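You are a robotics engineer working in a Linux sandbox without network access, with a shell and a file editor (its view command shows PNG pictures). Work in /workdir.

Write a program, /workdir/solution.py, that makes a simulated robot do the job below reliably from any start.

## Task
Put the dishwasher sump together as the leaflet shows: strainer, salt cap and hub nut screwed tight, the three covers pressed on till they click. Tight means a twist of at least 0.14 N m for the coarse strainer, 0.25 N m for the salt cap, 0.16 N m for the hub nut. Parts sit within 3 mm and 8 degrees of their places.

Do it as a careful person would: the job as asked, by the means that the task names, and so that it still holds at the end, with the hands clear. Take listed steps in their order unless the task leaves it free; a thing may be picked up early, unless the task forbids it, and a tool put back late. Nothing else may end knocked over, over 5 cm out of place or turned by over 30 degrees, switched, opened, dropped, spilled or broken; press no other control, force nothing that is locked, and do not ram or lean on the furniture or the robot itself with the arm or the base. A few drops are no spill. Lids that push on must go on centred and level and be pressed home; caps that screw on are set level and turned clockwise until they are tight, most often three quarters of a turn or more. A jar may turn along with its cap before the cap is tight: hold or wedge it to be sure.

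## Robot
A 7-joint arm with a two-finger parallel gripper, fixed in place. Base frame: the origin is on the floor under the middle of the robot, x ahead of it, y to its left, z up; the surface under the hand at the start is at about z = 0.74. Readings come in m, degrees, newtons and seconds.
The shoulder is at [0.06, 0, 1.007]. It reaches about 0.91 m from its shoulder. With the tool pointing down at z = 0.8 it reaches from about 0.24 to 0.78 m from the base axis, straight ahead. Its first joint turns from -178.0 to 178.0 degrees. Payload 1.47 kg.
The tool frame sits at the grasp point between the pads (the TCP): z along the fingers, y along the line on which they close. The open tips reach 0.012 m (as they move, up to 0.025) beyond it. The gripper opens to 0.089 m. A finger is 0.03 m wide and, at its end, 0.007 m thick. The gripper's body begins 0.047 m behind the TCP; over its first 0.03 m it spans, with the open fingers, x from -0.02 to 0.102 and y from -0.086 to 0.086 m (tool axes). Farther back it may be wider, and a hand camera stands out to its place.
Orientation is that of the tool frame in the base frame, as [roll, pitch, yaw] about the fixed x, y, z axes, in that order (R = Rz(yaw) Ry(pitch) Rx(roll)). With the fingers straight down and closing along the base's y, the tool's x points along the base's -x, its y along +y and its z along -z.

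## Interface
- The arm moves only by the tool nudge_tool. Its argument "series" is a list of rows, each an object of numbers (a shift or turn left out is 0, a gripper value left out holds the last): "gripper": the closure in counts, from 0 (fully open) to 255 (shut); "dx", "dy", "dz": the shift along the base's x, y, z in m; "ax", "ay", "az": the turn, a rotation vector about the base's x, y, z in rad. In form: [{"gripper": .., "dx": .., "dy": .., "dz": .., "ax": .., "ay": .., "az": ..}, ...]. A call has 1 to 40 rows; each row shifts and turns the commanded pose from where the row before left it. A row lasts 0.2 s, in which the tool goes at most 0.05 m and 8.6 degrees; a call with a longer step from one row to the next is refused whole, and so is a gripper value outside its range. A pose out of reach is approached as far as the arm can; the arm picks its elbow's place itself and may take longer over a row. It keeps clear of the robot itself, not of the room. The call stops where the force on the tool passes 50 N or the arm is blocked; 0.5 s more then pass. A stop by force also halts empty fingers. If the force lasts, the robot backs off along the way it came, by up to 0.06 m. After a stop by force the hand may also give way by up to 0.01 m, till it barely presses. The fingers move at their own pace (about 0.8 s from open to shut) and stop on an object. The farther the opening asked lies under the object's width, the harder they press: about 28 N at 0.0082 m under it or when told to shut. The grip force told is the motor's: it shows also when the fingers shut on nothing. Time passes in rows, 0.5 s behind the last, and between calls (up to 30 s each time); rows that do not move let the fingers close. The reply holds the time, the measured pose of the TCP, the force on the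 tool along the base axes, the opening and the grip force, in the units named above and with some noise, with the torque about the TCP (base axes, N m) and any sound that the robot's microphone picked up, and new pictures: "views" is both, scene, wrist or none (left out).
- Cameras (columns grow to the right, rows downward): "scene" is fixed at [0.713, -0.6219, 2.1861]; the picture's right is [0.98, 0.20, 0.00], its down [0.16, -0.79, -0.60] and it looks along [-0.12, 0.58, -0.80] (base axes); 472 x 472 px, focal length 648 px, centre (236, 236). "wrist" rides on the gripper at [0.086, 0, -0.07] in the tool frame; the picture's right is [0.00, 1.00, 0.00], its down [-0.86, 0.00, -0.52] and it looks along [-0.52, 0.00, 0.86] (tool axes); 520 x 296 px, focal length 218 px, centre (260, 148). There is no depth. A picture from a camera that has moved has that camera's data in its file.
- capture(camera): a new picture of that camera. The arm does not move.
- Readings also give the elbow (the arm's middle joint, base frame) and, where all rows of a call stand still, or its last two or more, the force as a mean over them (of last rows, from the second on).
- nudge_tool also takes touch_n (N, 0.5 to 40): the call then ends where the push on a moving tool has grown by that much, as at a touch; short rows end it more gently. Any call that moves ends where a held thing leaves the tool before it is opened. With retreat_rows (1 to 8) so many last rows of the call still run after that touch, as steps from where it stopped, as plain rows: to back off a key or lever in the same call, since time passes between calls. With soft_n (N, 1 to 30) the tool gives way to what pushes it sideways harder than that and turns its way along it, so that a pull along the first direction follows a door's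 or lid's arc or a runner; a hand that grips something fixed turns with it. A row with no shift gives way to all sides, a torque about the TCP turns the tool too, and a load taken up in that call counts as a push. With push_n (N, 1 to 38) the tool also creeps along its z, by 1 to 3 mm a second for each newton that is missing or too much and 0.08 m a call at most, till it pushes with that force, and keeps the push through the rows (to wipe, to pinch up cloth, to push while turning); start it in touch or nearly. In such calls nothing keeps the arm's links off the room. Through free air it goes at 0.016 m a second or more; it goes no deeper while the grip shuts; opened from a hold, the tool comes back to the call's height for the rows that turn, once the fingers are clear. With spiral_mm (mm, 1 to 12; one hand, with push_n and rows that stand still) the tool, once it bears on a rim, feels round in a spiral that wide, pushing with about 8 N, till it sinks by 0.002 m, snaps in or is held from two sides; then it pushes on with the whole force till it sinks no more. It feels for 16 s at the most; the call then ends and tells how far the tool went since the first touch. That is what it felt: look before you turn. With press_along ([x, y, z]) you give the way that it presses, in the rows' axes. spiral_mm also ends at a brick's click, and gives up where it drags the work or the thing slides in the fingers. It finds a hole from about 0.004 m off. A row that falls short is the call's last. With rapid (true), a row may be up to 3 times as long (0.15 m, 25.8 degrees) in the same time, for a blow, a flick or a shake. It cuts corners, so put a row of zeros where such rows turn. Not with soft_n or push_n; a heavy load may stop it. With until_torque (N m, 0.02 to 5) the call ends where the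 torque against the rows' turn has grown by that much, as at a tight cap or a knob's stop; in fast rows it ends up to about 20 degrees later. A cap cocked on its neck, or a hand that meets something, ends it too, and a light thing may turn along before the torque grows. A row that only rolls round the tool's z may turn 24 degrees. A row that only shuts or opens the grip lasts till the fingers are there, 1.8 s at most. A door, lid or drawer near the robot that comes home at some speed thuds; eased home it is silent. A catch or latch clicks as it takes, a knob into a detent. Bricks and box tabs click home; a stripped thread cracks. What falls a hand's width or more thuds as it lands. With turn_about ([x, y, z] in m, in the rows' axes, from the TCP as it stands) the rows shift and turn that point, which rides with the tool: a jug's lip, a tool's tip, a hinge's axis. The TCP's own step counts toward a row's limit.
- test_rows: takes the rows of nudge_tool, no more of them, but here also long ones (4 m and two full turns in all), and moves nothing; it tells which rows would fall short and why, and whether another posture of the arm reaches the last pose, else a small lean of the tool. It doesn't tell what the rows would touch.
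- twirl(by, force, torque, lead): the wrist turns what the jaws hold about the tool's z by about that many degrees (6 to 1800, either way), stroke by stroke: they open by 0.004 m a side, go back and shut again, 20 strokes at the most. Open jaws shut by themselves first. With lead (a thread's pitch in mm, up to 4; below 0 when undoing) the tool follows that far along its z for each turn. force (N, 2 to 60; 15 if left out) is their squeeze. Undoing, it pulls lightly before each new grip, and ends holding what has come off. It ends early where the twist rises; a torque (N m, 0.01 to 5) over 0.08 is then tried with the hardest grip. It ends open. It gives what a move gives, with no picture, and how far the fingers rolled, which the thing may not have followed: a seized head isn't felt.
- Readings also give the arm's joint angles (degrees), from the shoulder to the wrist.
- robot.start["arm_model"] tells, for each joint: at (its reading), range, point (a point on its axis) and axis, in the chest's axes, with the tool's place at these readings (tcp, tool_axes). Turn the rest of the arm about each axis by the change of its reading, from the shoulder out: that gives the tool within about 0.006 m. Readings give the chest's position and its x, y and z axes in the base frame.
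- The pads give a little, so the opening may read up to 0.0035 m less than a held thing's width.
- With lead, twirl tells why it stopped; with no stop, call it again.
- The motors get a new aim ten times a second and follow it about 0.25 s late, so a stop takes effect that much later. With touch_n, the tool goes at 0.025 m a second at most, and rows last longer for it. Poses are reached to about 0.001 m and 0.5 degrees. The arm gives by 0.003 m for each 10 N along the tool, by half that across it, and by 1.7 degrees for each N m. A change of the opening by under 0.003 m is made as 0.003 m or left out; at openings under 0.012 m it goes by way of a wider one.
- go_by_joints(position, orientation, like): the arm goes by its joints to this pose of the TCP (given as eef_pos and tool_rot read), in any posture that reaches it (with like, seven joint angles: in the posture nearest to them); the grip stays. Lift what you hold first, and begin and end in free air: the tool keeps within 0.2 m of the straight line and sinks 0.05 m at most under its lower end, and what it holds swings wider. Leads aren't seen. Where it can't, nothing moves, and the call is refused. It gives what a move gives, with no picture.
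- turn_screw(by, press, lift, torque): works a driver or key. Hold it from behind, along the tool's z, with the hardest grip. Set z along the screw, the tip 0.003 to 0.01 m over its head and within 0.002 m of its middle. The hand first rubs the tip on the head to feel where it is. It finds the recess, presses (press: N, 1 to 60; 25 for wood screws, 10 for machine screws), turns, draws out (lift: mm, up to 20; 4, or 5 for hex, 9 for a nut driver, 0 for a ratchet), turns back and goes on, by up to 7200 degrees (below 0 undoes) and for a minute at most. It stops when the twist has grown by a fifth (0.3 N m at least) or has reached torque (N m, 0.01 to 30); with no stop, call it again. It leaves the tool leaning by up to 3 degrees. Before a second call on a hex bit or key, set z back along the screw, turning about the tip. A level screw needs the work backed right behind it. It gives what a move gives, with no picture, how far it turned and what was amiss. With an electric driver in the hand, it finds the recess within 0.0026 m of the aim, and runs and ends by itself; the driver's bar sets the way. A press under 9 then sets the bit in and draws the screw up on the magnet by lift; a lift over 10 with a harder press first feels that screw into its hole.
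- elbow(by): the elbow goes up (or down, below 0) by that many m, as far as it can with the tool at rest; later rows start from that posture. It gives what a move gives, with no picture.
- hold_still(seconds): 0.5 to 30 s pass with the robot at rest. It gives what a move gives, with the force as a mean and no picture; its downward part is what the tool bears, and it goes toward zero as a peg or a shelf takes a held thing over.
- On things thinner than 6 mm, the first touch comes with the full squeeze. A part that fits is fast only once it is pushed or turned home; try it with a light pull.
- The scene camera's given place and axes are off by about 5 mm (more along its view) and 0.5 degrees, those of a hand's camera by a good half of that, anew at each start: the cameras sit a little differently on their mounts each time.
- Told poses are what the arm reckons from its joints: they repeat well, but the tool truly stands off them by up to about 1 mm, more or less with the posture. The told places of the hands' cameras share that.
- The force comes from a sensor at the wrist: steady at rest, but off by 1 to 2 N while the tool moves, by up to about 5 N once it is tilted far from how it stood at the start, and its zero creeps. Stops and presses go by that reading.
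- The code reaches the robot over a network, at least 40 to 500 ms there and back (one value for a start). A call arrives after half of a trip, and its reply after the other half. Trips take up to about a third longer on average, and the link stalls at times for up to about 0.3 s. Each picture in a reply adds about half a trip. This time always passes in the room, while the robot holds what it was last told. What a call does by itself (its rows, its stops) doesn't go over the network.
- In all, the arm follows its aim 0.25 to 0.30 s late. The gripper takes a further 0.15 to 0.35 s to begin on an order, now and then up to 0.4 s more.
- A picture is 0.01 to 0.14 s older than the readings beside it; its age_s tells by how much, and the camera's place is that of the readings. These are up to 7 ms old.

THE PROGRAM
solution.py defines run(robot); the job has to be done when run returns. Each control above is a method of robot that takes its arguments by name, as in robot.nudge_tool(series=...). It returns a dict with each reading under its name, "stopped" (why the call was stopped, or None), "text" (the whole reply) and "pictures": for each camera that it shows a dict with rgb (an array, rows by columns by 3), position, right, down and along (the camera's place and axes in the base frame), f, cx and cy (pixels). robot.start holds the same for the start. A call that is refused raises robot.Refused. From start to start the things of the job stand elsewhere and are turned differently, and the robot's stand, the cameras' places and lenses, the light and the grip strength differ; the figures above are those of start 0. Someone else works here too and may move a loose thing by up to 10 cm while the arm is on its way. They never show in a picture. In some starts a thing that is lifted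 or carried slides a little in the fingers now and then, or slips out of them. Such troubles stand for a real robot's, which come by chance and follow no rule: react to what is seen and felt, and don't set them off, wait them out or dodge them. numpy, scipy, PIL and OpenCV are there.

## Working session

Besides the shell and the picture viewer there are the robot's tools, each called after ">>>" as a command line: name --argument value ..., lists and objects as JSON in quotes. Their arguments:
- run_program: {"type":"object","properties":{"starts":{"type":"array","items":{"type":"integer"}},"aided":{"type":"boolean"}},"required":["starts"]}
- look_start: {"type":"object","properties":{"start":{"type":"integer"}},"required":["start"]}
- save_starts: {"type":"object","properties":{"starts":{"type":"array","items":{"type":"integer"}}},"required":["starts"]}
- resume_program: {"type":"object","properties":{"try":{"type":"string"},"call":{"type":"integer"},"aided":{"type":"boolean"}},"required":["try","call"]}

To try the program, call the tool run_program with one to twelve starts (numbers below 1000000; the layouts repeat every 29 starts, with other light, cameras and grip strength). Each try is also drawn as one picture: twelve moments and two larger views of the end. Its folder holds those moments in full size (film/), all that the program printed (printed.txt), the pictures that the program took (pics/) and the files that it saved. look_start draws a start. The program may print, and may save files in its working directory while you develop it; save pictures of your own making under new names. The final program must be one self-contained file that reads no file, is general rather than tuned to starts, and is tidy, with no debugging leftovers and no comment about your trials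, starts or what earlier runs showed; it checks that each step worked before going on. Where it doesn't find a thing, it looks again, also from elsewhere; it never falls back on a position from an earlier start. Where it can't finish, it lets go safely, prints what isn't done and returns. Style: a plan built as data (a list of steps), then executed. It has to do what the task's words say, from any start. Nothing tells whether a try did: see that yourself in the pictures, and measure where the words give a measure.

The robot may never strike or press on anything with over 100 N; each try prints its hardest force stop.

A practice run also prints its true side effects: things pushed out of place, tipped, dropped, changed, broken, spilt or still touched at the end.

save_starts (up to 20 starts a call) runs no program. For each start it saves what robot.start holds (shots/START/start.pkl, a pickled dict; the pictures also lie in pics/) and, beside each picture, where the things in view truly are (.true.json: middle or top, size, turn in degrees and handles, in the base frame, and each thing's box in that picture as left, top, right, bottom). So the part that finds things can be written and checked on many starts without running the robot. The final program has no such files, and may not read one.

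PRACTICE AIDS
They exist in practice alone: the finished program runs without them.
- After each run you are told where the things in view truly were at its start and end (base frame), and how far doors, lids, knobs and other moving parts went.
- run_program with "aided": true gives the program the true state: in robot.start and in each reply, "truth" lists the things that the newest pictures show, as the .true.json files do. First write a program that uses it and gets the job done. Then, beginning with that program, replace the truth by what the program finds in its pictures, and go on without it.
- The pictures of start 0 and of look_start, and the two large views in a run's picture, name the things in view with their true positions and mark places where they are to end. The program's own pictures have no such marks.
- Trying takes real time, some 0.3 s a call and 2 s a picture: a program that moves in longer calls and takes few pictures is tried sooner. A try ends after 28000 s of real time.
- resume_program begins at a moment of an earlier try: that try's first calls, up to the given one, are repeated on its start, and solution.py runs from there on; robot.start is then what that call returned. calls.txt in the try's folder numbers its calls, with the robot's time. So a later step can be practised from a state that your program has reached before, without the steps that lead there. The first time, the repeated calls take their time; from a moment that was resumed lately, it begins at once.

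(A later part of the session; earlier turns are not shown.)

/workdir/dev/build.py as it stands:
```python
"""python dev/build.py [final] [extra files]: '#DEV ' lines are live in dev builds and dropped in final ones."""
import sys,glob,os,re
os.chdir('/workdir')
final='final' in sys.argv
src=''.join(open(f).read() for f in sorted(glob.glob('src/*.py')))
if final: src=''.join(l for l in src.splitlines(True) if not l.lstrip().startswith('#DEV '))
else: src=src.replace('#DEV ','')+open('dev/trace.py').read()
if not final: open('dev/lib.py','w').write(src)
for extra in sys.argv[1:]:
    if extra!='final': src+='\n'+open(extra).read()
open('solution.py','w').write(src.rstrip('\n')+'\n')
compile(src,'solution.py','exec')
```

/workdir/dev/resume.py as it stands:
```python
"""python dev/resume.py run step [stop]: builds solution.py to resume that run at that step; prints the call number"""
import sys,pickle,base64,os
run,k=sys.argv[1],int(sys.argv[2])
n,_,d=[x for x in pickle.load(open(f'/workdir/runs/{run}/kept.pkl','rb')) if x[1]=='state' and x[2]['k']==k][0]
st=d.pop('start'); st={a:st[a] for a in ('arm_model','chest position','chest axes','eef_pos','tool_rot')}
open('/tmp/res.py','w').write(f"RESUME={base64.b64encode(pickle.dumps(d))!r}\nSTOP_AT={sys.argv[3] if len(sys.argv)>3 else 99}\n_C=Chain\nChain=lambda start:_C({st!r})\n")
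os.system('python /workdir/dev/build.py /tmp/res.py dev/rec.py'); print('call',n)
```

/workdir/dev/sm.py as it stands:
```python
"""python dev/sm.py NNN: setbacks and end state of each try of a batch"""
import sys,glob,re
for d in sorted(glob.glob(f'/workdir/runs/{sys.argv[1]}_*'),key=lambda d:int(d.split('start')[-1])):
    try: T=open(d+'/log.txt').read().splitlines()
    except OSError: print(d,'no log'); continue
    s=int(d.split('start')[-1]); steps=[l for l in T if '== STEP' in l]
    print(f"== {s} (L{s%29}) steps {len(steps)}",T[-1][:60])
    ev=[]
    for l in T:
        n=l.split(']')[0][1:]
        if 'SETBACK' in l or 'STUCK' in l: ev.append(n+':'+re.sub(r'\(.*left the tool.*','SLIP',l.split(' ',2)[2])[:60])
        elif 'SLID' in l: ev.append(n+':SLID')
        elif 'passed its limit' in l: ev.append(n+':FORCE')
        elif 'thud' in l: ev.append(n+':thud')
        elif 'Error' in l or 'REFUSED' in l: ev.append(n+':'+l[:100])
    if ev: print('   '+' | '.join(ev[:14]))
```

```bash
cd /workdir && ls && wc -l src/*.py && ls runs | tail -15
```

```text
dev
pics
runs
shots
solution.py
src
start0
stats_.py
v
   118 src/a_head.py
   228 src/b_shapes.py
    65 src/c_parts.py
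   235 src/d_vision.py
   182 src/e_arm.py
    70 src/f_bench.py
   191 src/g_world.py
   209 src/h_grips.py
    62 src/i_pilot.py
   194 src/j_scout.py
   470 src/k_job.py
  2024 total
044_start107
045_start112
046_start112
047_start120
048_start120
049_start147
049_start152
049_start153
049_start157
049_start162
049_start163
049_start164
049_start168
049_start169
049_start171
```

```bash
cd /workdir && python dev/resume.py 049_start152 6 7 && cat src/k_job.py
```

```text
call 137


# ------------------------------------------------------------------ the job

@dataclass(frozen=True)
class Step:
    """A part for a seat, and how it is fixed there. Heights are of its foot over the plate, in mm: it enters
    the seat, is lowered to where it is set, and ends at rest. A thread has a lead (mm) and a twist (N m)."""
    part: Part
    seat: str
    fixing: str
    entry: float
    set: float
    rest: float
    lead: float = 0
    twist: float = 0


class Hand:
    """Takes parts up and lets them go."""

    def __init__(self, arm, bench, pilot, scout, planner):
        self.arm, self.bench, self.pilot, self.scout, self.planner = arm, bench, pilot, scout, planner
        self.idle = arm.force

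    def go_near(self, reach, pose, opening=None):
        """Travels to a pose next to the Reach, and shuns that Reach from then on if there is no getting there."""
        try:
            self.pilot.travel(pose, opening, reach.angles)
        except Setback:
            self.planner.failed.append(reach.tool)
            raise

    def approach(self, part, reach):
        """Brings the open fingers over the part, and gives the pose in which to close them; None if it has moved."""
        before = self.bench.poses[part]
        ahead = reach.tool.into(before.out(part.shape.hub.hull))[:, 2].min()
        #DEV trace('plan', part.name, 'lean', 180 - reach.tool.tilt, reach.tool.into(before.p) * 1000, reach.cost, reach.opening * 1000)
        self.go_near(reach, reach.tool @ Pose(Z * min(ahead - 0.04, -0.03)), Arm.FULL)
        if not self.scout.is_still_there(part):
            self.planner.failed.append(reach.tool)
            return None
        now = self.bench.poses[part]
        return Pose(now.p, swing(before.axis, now.axis)) @ reach.tool.shifted(-before.p)

    def grip(self, part, choose):
        """Closes the fingers on the part, in the way that choose gives for it as it lies."""
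        arm, pilot = self.arm, self.pilot
        if part not in self.bench.poses:
            self.scout.seek(part)
        for _ in range(6):
            hold, reach = choose()
            if tool := self.approach(part, reach):
                break
        else:
            raise Setback("it is never where it was seen")
        arm.follow([Pose(tool.p + tool.axis * tool.into(arm.aim.p)[2], tool.R)], reach.opening)
        self.idle = arm.force
        beyond = 3 * MM if part.soft else 1.5 * MM * (part.shape.thin and hold.pitch < 1)
        if not arm.follow([tool @ Pose(Z * beyond)], step=0.004, touch_n=4):
            if arm.pose.into(tool.p)[2] > 2 * MM:
                self.planner.failed.append(tool)
                raise Setback("the fingers met something")
            arm.shift(-tool.axis * max(0, tip_reach(hold.width) - tip_reach(reach.opening)))
        arm.fingers(0, look=True)
        #DEV trace('gripped', arm.pose.into(tool.p) * 1000, arm.opening * 1000, hold.width * 1000, arm.grip, arm.force)
        if not arm.holds_something or not -4 * MM < arm.opening - hold.width < 2 * MM:
            self.planner.failed.append(tool)
            raise Setback("the fingers did not close on it")
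        off = (arm.pose.into(tool.out(hold.pose.p)) - hold.pose.p) * [not part.soft, 0, 1]
        pilot.part, pilot.hold = part, replace(hold, pose=hold.pose.shifted(off))
        del self.bench.poses[part]
        if hold.is_central():
            self.scout.gauge()

    def prise(self, ring):
        """Gets a slanting fingertip under a ring that fits round its peg, and tips the ring over the peg, the way that it has begun to go."""
        arm, radius, R = self.arm, ring.shape.radius, turn(X, -45) @ tool_axes(0)
        edge, off = np.array([0, 0.012, tip_reach(0.024)]), self.bench.off_peg(self.bench.poses[ring]) / (2 * MM)
        holds = [Hold(Pose(edge - R @ [0, -radius - 3 * MM, -1.8 * MM], R), 0.010)]
        holds.append(Hold(Pose(np.zeros(3), turn(Z, 180)) @ holds[0].pose, 0.010))
        lies = [(off @ off - np.linalg.norm(off) * off @ pose.R[:, 1], pose) for _, pose in self.planner.as_it_lies(ring, self.bench.poses[ring])]
        reach = min(filter(None, (self.planner.reach(ring, hold, lies) for hold in holds)), key=lambda way: way.cost, default=None)
        if reach is None:
            raise Setback("there is no way to get under it")
        if tool := self.approach(ring, reach):
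            self.planner.failed.append(reach.tool)
            inward = unit(tool.axis * [1, 1, 0])
            path = [tool.shifted((across * inward + up * Z) * MM) for across, up in ((0, 0), (7, 0), (8, 3.3), (9.5, 6.3), (17, 6.8), (-2, 7.5))]
            arm.fingers(0.024)
            arm.follow([tool @ Pose(-0.01 * Z)])
            arm.follow(path, step=0.002, touch_n=12)
            self.withdraw()

    def rake(self, part):
        """Sets a corner of the shut fingertips down behind a flat part or a wing, and draws it to where it may be gripped."""
        arm, reach = self.arm, self.planner.rake(part)
        if tool := reach and self.approach(part, reach):
            self.planner.failed.append(reach.tool)
            arm.fingers(0.004)
            arm.follow([tool.shifted(0.015 * Z)], step=0.02)
            if not arm.shift(-0.018 * Z, step=0.002, touch_n=3):
                arm.shift(MM * Z)
            arm.shift(-Planner.DRAW * unit(tool.axis * [1, 1, 0]), step=0.004, touch_n=6)
            arm.shift(0.025 * Z, step=0.01)

    def comes_up(self, rise):
        """Lifts the held part gently, and tells whether it came free. What weighs more than a part is put back."""
        arm, start = self.arm, self.arm.aim
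        for _ in range(3):
            up = arm.follow([start.shifted(rise * Z)], step=0.004, touch_n=10)
            heavy = self.idle[2] - arm.force[2] > 3
            if up or heavy or not arm.holds_something:
                break
        #DEV trace('lifted', up, arm.force - self.idle)
        if not arm.holds_something:
            self.planner.failed.append(start)
            raise Setback("it slipped out of the fingers")
        if heavy or not up:
            arm.follow([start], step=0.004, touch_n=20)
        return up and not heavy

    def lift(self):
        if not self.comes_up(0.016):
            self.planner.failed.append(self.arm.aim)
            self.let_go(min(Arm.FULL, self.arm.opening + 0.014))
            raise Setback("it did not come up")

    def let_go(self, opening):
        pilot = self.pilot
        if pilot.part:
            self.bench.poses[pilot.part], self.scout.sights[pilot.part] = pilot.load, []
            pilot.part = pilot.hold = None
        self.arm.fingers(opening)

    def withdraw(self):
        """Draws the fingers back along themselves, opens them wide and looks."""
        arm = self.arm
        arm.follow([arm.chain.within_reach(arm.aim @ Pose(-0.03 * Z))], step=0.015)
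        arm.follow([arm.chain.within_reach(arm.aim @ Pose(-0.025 * Z))], Arm.FULL, look=True)

    def set_aside(self):
        arm, part, hold = self.arm, self.pilot.part, self.pilot.hold
        reach = self.planner.spare_place(part, hold) or self.planner.any_place(part, hold)
        if reach is None:
            raise Setback("there is no place to put it down")
        self.go_near(reach, reach.tool.shifted(0.025 * Z))
        arm.shift(-0.034 * Z, step=0.002, touch_n=4)
        self.let_go(reach.opening)
        self.withdraw()

    def bear_down(self, most, done):
        """Presses straight down, harder and harder, eases off again, and tells whether that got it done."""
        arm, top, idle = self.arm, self.arm.pose.p[2], self.arm.force
        for _ in range(14):
            push = arm.force - idle
            if done() or push[2] > most or self.pilot.part and top - arm.pose.p[2] > 6 * MM:
                break
            arm.shift((0.25 * push * [1, 1, 0] - 2.5 * Z) * MM)
            #DEV trace('push', (arm.pose.p[2] - top) * 1000, arm.force, arm.sounds)
        success = done()
        arm.follow([arm.pose])
        return success


class Fitter:
    """Carries out the steps."""
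    TRIES = 8

    def __init__(self, robot):
        self.arm, self.bench = Arm(robot), Bench(Sump())
        self.pilot, self.planner = Pilot(self.arm, self.bench), Planner(self.arm.chain, self.bench)
        self.scout = Scout(self.arm, self.bench, self.pilot)
        self.hand = Hand(self.arm, self.bench, self.pilot, self.scout, self.planner)
        self.fast = False

    def rests(self, step):
        home = self.bench.seat(step.seat).shifted(Z * step.set * MM)
        yaws = span(180, 7.5)[1:] if step.part.shape.hub is step.part.shape else (0, 180)
        higher = (0, 3, 6) if step.part.soft or step.fixing == "lay" and step.entry > step.set + 10 else (0,)
        return [(more / 3, home @ Pose(Z * more * MM, turn(Z, yaw))) for yaw in yaws for more in higher]

    def height(self, step, pose):
        return self.bench.seat(step.seat).into(pose.p)[2] / MM

    def is_over_seat(self, step, pose, within):
        return pose is not None and np.linalg.norm(self.bench.seat(step.seat).into(pose.p)[:2]) < within * MM

    def sits(self, step, pose, highest):
        """Whether the pose is level on the seat and not over this height, with any wings along the plate."""
        shape = step.part.shape
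        level = pose.tilt < 7 or isinstance(shape, Ball)
        in_line = shape.hub is shape or abs(angle_between(pose.R[:, 0], self.bench.sump_pose.R[:, 1]) - 90) < 5
        return self.is_over_seat(step, pose, 3) and level and in_line and step.rest - 4 < self.height(step, pose) < highest + 3

    def is_set(self, step):
        pose = self.bench.poses.get(step.part)
        if pose and step.part.soft:
            return pose.tilt < 30 and self.is_over_seat(step, pose, 6)
        return pose is not None and self.sits(step, pose, step.rest if step.fixing == "lay" else step.set)

    def choose(self, step):
        """A grip with which to set the part in and fasten it; else one with which to stand it or lay it within easy reach."""
        planner, part, rests = self.planner, step.part, self.rests(step)
        for _ in range(4):
            if part.soft and self.bench.is_round_peg(self.bench.poses[part]):
                self.hand.prise(part)
            elif way := planner.transfer(part, (rests, 3 if step.lead else 0, Hold.is_straight), (rests, 9, Hold.is_handy), (planner.spare_rests(part, True), np.inf, bool),
                                         (rests, np.inf, Hold.is_central), (planner.spare_rests(part, False), np.inf, bool)):
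                return way
            elif part.shape.height < 0.02:
                self.hand.rake(part)
            self.scout.seek(part)
        raise Setback("there is no way to take it")

    def choose_straight(self, step):
        part = step.part
        way = self.planner.transfer(part, (self.planner.as_it_lies(part, self.bench.poses[part]), np.inf, Hold.is_straight))
        if way is None or not self.is_set(step):
            raise Setback("it cannot be taken from above")
        return way

    def fetch(self, step):
        """Gets the part into the hand in such a way that it can be set in, and gives that Reach."""
        for _ in range(5):
            if not self.pilot.part:
                self.hand.grip(step.part, lambda: self.choose(step))
                self.hand.lift()
            hold = self.pilot.hold
            reach = hold.is_central() and self.planner.reach(step.part, hold, self.rests(step))
            if reach and (hold.is_handy() or not self.planner.spare_place(step.part, hold)):
                return reach
            self.hand.set_aside()
            self.scout.seek(step.part)
        raise Setback("it cannot be taken the right way")

    def line_up(self, step):
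        """Brings the part over its seat by eye, and gives the height at which to let it go and the opening for that."""
        for _ in range(4):
            reach = self.fetch(step)
            home = reach.tool @ self.pilot.hold.pose
            low, planned = self.height(step, home), self.bench.seat(step.seat).p
            self.hand.go_near(reach, reach.tool.shifted(Z * (step.entry + 16 - low) * MM))
            slid = self.scout.gauge(carried=True)
            if not self.scout.sight_sump():
                self.scout.check_sump()
            elif not slid and np.linalg.norm(self.bench.seat(step.seat).p - planned) < 5 * MM:
                break
        else:
            raise Setback("it cannot be lined up with its seat")
        over = Pose(self.bench.seat(step.seat).p + Z * (step.entry + 4) * MM, home.R)
        self.arm.follow([over @ self.pilot.hold.pose.inverse()], step=0.005)
        self.hand.idle = self.arm.force
        #DEV keep('over', name=step.part.name, seat=over.p, load=self.pilot.load)
        return low, reach.opening

    def set_in(self, step, low):
        """Lowers the part by touch, and feels round for the way in where it meets a rim."""
        arm, pilot = self.arm, self.pilot
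        for attempt in range(3):
            arm.shift(Z * (low - 4 * (step.fixing != "lay") - self.height(step, pilot.load)) * MM, step=0.002, touch_n=4)
            height = self.height(step, pilot.load)
            #DEV trace('down', step.part.name, height, (pilot.load.p - self.bench.seat(step.seat).p)[:2] * 1000, arm.force)
            if not arm.holds_something:
                raise Setback("it slipped out of the fingers")
            if height < low + (6.5 if attempt else 2.5):
                return
            if step.fixing == "press" and height > step.entry - 2:
                pilot.hold = replace(pilot.hold, pose=step.part.shape.reversed(pilot.hold.pose))
                arm.shift(0.01 * Z, step=0.004)
                raise Setback("it is upside down")
            if attempt == 2 or not self.is_over_seat(step, pilot.load, 4):
                break
            arm.send([{}] * 5, arm.aim, push_n=8, spiral_mm=3, press_along=[0, 0, -1])
        self.take_off(step, "it does not go onto its seat")

    def take_off(self, step, why):
        """Lifts the part off for another try, unless its seat turns out to hold it."""
        if self.hand.comes_up(max(step.entry + 6 - self.height(step, self.pilot.load), 10) * MM):
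            raise Setback(why)

    def slip_on(self, step, low):
        """Hooks the ring's far side over the neck, draws it snug against that, and brings the near side down."""
        load, hold, inner = self.pilot.load, self.pilot.hold, step.part.shape.profile[0, 0]
        near = unit((self.arm.pose.out(Z * tip_reach(hold.width)) - load.p) * [1, 1, 0])
        path = []
        for out, near_side, far_side in ((-6, low + 14, 18), (-6, low + 3, 7), (2, low + 3, 7), (2.5, low, 10)):
            R = spin(np.cross(near, Z) * np.arcsin((near_side - far_side) * MM / (2 * inner)))
            foot = self.bench.seat(step.seat).p + (out * near + near_side * Z) * MM + inner * (near - R @ near)
            path.append(Pose(foot, R @ load.R) @ hold.pose.inverse())
        self.arm.follow(path, step=0.002, touch_n=8)
        #DEV trace('slipped on', self.height(step, self.pilot.load), self.arm.force, self.arm.opening * 1000)

    def touch_top(self, step, gap, height, rests, leans=(0,)):
        """Sets the fingertips down, this far apart, on what should be at this height over the part's foot; their corners, if they lean."""
        for lean in leans:
            R = turn(Y, lean) @ tool_axes(0)
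            tips = np.array([0.015 * np.sign(lean), 0, tip_reach(gap)])
            if reach := self.planner.reach(step.part, Hold(Pose(tips - height * R[:, 2], R), gap), rests):
                self.planner.failed.append(reach.tool)
                self.pilot.travel(reach.tool.shifted(0.028 * Z), gap, reach.angles)
                self.arm.shift(-0.031 * Z, step=0.002, touch_n=4)
                return
        raise Setback("there is no way to press it")

    def clicked(self):
        return any("snap" in sound or "click" in sound for sound in self.arm.sounds)

    def lay(self, step, opening):
        self.hand.let_go(opening)

    def smooth(self, step, opening):
        """Lets the ring fall over its neck, wipes off what stays on the rim, and runs the fingertips down beside the neck till they feel it lie flat."""
        arm, ring, beside = self.arm, step.part, 0.046
        if self.pilot.part:
            self.hand.let_go(opening)
            self.hand.withdraw()
        known = self.bench.poses[ring]
        level = Pose(self.bench.seat(step.seat).p, swing(known.axis, Z) @ known.R)
        self.touch_top(step, 0.036, (step.entry + 1) * MM, [(8 * (1 - abs(pose.R[:, 1] @ level.R[:, 1])), pose) for _, pose in self.planner.as_it_lies(ring, level)])
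        #DEV trace('on the rim', self.height(step, arm.pose @ Pose(Z * tip_reach(0.036))), arm.force)
        arm.follow([arm.pose.shifted(-MM * Z)], beside)

        def gap():
            return self.height(step, arm.pose @ Pose(Z * (tip_reach(beside) + ring.shape.height))) - step.rest

        arm.shift(-(gap() + 5) * MM * Z, step=0.002, touch_n=4)
        self.fast = self.hand.bear_down(16, lambda: gap() < 1.5) and gap() > -2.5
        #DEV trace('smoothed', gap(), self.fast)

    def press(self, step, opening):
        """Presses the cover on: in the grip if it is held straight, else with the shut fingertips."""
        if self.pilot.part and self.pilot.hold.pitch < 10:
            self.hand.bear_down(24, self.clicked)
        self.hand.let_go(opening)
        if not self.clicked():
            self.hand.withdraw()
            rests = self.planner.as_it_lies(step.part, self.bench.seat(step.seat).shifted(Z * step.rest * MM))
            self.touch_top(step, 0.004, step.part.shape.height, rests, leans=(0, 10, -10, 20, -20, 35, -35))
            self.hand.bear_down(32, self.clicked)
        self.fast = self.clicked()

    def screw(self, step, opening):
        """Turns the part clockwise till it is tight."""
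        arm, pilot = self.arm, self.pilot
        if pilot.part and not pilot.hold.is_straight():
            self.hand.let_go(opening)
            self.hand.withdraw()
        if not pilot.part:
            self.hand.grip(step.part, lambda: self.choose_straight(step))
        for _ in range(5):
            before = arm.pose.p[2]
            arm.twirl(by=720, force=20, torque=step.twist + 0.13, lead=step.lead)
            #DEV trace('twirled', self.height(step, pilot.load), arm.force)
            if arm.stopped:
                break
            if before - arm.pose.p[2] < 0.6 * step.lead * MM and self.height(step, pilot.load) > step.set - step.lead:
                arm.fingers(0)
                self.take_off(step, "the thread does not take")
        self.fast = "torque asked" in (arm.stopped or "")
        self.hand.let_go(opening)

    def sittings(self, step):
        """How the part may sit on its seat: poses, rises of them in mm, and the leeway. A ring that was not felt to lie flat may hang on the neck."""
        seat, known, shape = self.bench.seat(step.seat), self.bench.poses[step.part], step.part.shape
        level = Pose(seat.p, swing(known.axis, Z) @ known.R)
        if step.part.soft:
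            hanging = [seat @ Pose(np.zeros(3), turn(Z, yaw)) @ Pose(np.array([0, -1.5, 8.5]) * MM, turn(X, 21)) for yaw in range(0, 360, 20)]
            return [level] if self.fast else hanging, np.zeros(1), (1.5, 1.5, 0.3, 1.5, 1.5, 0)
        poses = [level @ Pose(np.zeros(3), turn(Z, yaw)) for yaw in ((0,) if shape.hub is shape else span(90, 4))]
        return poses, np.arange(step.rest - 2, step.entry + 3, 0.5), (1, 1, 1, 4, 4, 5)

    def inspect(self, step):
        """Looks how the part sits on its seat, from further sides if need be; and where it is, if it is not there."""
        scout, part = self.scout, step.part
        if not scout.sight_sump():
            scout.check_sump()
        pose = scout.on_seat(part, [self.arm.view()], self.fast, *self.sittings(step))
        if not (pose and self.sits(step, pose, step.rest)):
            scout.sights[part] = scout.look_about(self.bench.seat(step.seat).p + Z * step.rest * MM, 0.2)
            pose = scout.on_seat(part, scout.sights[part], self.fast, *self.sittings(step))
        if pose:
            self.bench.poses[part] = pose
        else:
            scout.seek(part)

    def confirm(self, step):
        """Checks that the part has ended where it belongs, and that it is fast."""
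        self.hand.withdraw()
        self.inspect(step)
        part, pose = step.part, self.bench.poses[step.part]
        if not self.sits(step, pose, step.rest):
            raise Setback("it is not home")
        if not self.fast and step.fixing != "lay":
            raise Setback("it is not fast")
        self.bench.poses[part] = Pose(self.bench.seat(step.seat).p + Z * step.rest * MM, swing(pose.axis, Z) @ pose.R)
        if step.fixing in ("press", "screw"):
            self.bench.sump.caps[step.seat] = part.shape, self.bench.sump.seat(step.seat) + Z * step.rest * MM

    def recover(self, step):
        """After a setback: unless the part is still held, backs the hand out and looks where the part is."""
        arm = self.arm
        if not (self.pilot.part and arm.holds_something):
            self.hand.let_go(min(Arm.FULL, arm.opening + 0.014))
            self.hand.withdraw()
            if self.is_over_seat(step, self.bench.poses.get(step.part), 10):
                self.inspect(step)
            else:
                self.scout.seek(step.part)

    def carry_out(self, step):
        self.arm.sounds.clear()
        for attempt in range(self.TRIES):
            try:
                if attempt:
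                    self.recover(step)
                self.fast, opening = False, Arm.FULL
                if not self.is_set(step):
                    low, opening = self.line_up(step)
                    (self.slip_on if step.part.soft else self.set_in)(step, low)
                getattr(self, step.fixing)(step, opening)
                return self.confirm(step)
            except Setback as trouble:
                print(f"{step.part.name}: {trouble}")
                #DEV trace('SETBACK', step.part.name, trouble)
        raise Stuck(f"the {step.part.name} could not be fitted")

    def stand_clear(self):
        """Puts down what the hand still holds, and takes the hand up and away."""
        arm = self.arm
        if self.pilot.part and arm.holds_something:
            try:
                self.hand.set_aside()
            except Setback:
                arm.shift(-0.2 * Z, step=0.004, touch_n=4)
        self.hand.let_go(Arm.FULL)
        arm.follow([self.pilot.raised(arm.aim, 1.02)], touch_n=10)


PLAN = [
    Step(IMPELLER, "pump", "lay", entry=21, set=1, rest=0),
    Step(FLOAT, "float", "lay", entry=30, set=1, rest=0),
    Step(BALL, "valve", "lay", entry=8, set=3, rest=0),
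    Step(PUMP_COVER, "pump", "press", entry=24, set=1.5, rest=0),
    Step(DOME, "float", "press", entry=30, set=1.5, rest=0),
    Step(VALVE_CAP, "valve", "press", entry=20, set=1.5, rest=0),
    Step(SEAL, "salt", "smooth", entry=15.2, set=16, rest=0),
    Step(MESH, "filter", "lay", entry=13, set=1, rest=0),
    Step(SALT_CAP, "salt", "screw", entry=15.2, set=11.3, rest=4, lead=2, twist=0.25),
    Step(STRAINER, "filter", "screw", entry=38, set=5, rest=1, lead=4, twist=0.14),
    Step(BEARING, "tower", "lay", entry=104, set=64.5, rest=63.5),
    Step(SPRAY_ARM, "tower", "lay", entry=104, set=69.5, rest=68.5),
    Step(WASHER, "tower", "lay", entry=104, set=88.5, rest=86.5),
    Step(NUT, "tower", "screw", entry=104, set=102, rest=91, lead=2, twist=0.16),
]


def run(robot):
    fitter, todo = Fitter(robot), list(PLAN)
    try:
        #DEV todo = todo[resume(fitter) or 0:]
        fitter.scout.survey([step.part for step in PLAN])
        while todo:
            #DEV checkpoint(fitter, PLAN.index(todo[0]))
            fitter.carry_out(todo[0])
            todo.pop(0)
    except (Setback, Stuck) as trouble:
        print(f"Stopped, as {trouble}. Not done: {', '.join(step.part.name for step in todo)}.")
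        #DEV trace('STUCK', trouble)
    fitter.stand_clear()
```

>>> resume_program --try "049_start152" --call 137 --aided true

```text
start 152: the program ran to its end; ended at 428 s after 50 calls; force stops 0; side effects: none; picture: runs/050_start152/film.png
truly, at the start (base frame, m): dishwasher sump middle [0.477, 0.321, 0.811], turned -45.0 degrees; pump impeller middle [0.124, 0.634, 0.752], turned -89.0 degrees; mesh filter middle [0.288, 0.432, 0.771], turned -172.0 degrees; flood float middle [0.238, 0.677, 0.763], turned -63.0 degrees; salt cap seal middle [0.573, 0.083, 0.763], turned -46.0 degrees; bearing ring middle [0.632, 0.023, 0.763], turned -46.0 degrees; spray arm middle [0.759, -0.031, 0.756], turned -146.0 degrees; thrust washer middle [0.699, 0.09, 0.762], turned -46.0 degrees; valve cap middle [0.183, 0.572, 0.766], turned -45.0 degrees; pump cover middle [0.236, 0.519, 0.767], turned -45.0 degrees; coarse strainer middle [0.492, 0.569, 0.767], turned -55.0 degrees; float dome middle [0.275, 0.614, 0.772], turned -45.0 degrees; salt cap middle [0.513, 0.004, 0.751], turned -66.0 degrees; hub nut middle [0.626, 0.173, 0.762], turned -37.0 degrees; spray arm board middle [0.694, 0.096, 0.752], turned -46.0 degrees
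truly, at the end (base frame, m): dishwasher sump middle [0.476, 0.321, 0.811], turned -45.0 degrees; mesh filter middle [0.288, 0.432, 0.771], turned -172.0 degrees; flood float middle [0.59, 0.292, 0.789], turned -110.0 degrees; salt cap seal middle [0.512, 0.214, 0.78], turned 7.0 degrees; bearing ring middle [0.632, 0.026, 0.763], turned -46.0 degrees; spray arm middle [0.766, -0.042, 0.749], turned -135.0 degrees; thrust washer middle [0.701, 0.092, 0.762], turned -46.0 degrees; valve cap middle [0.448, 0.434, 0.792], turned -75.0 degrees; pump cover middle [0.435, 0.28, 0.794], turned -104.0 degrees; float dome middle [0.59, 0.292, 0.798], turned -85.0 degrees; salt cap middle [0.513, 0.004, 0.751], turned -66.0 degrees; hub nut middle [0.628, 0.176, 0.762], turned -38.0 degrees; spray arm board middle [0.695, 0.098, 0.752], turned -46.0 degrees; sump leaflet middle [0.687, 0.539, 0.873], turned -43.0 degrees; sump parts board middle [0.24, 0.515, 0.748], turned -45.0 degrees
```

```bash
cd /workdir && python dev/sm.py 050 | head -20; python dev/build.py dev/rec.py && grep -n "truth" solution.py | head
```

```text
== 152 (L7) steps 2 [50] wall 90.44 cpu 4.38 MB 166.02 pics 15
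```

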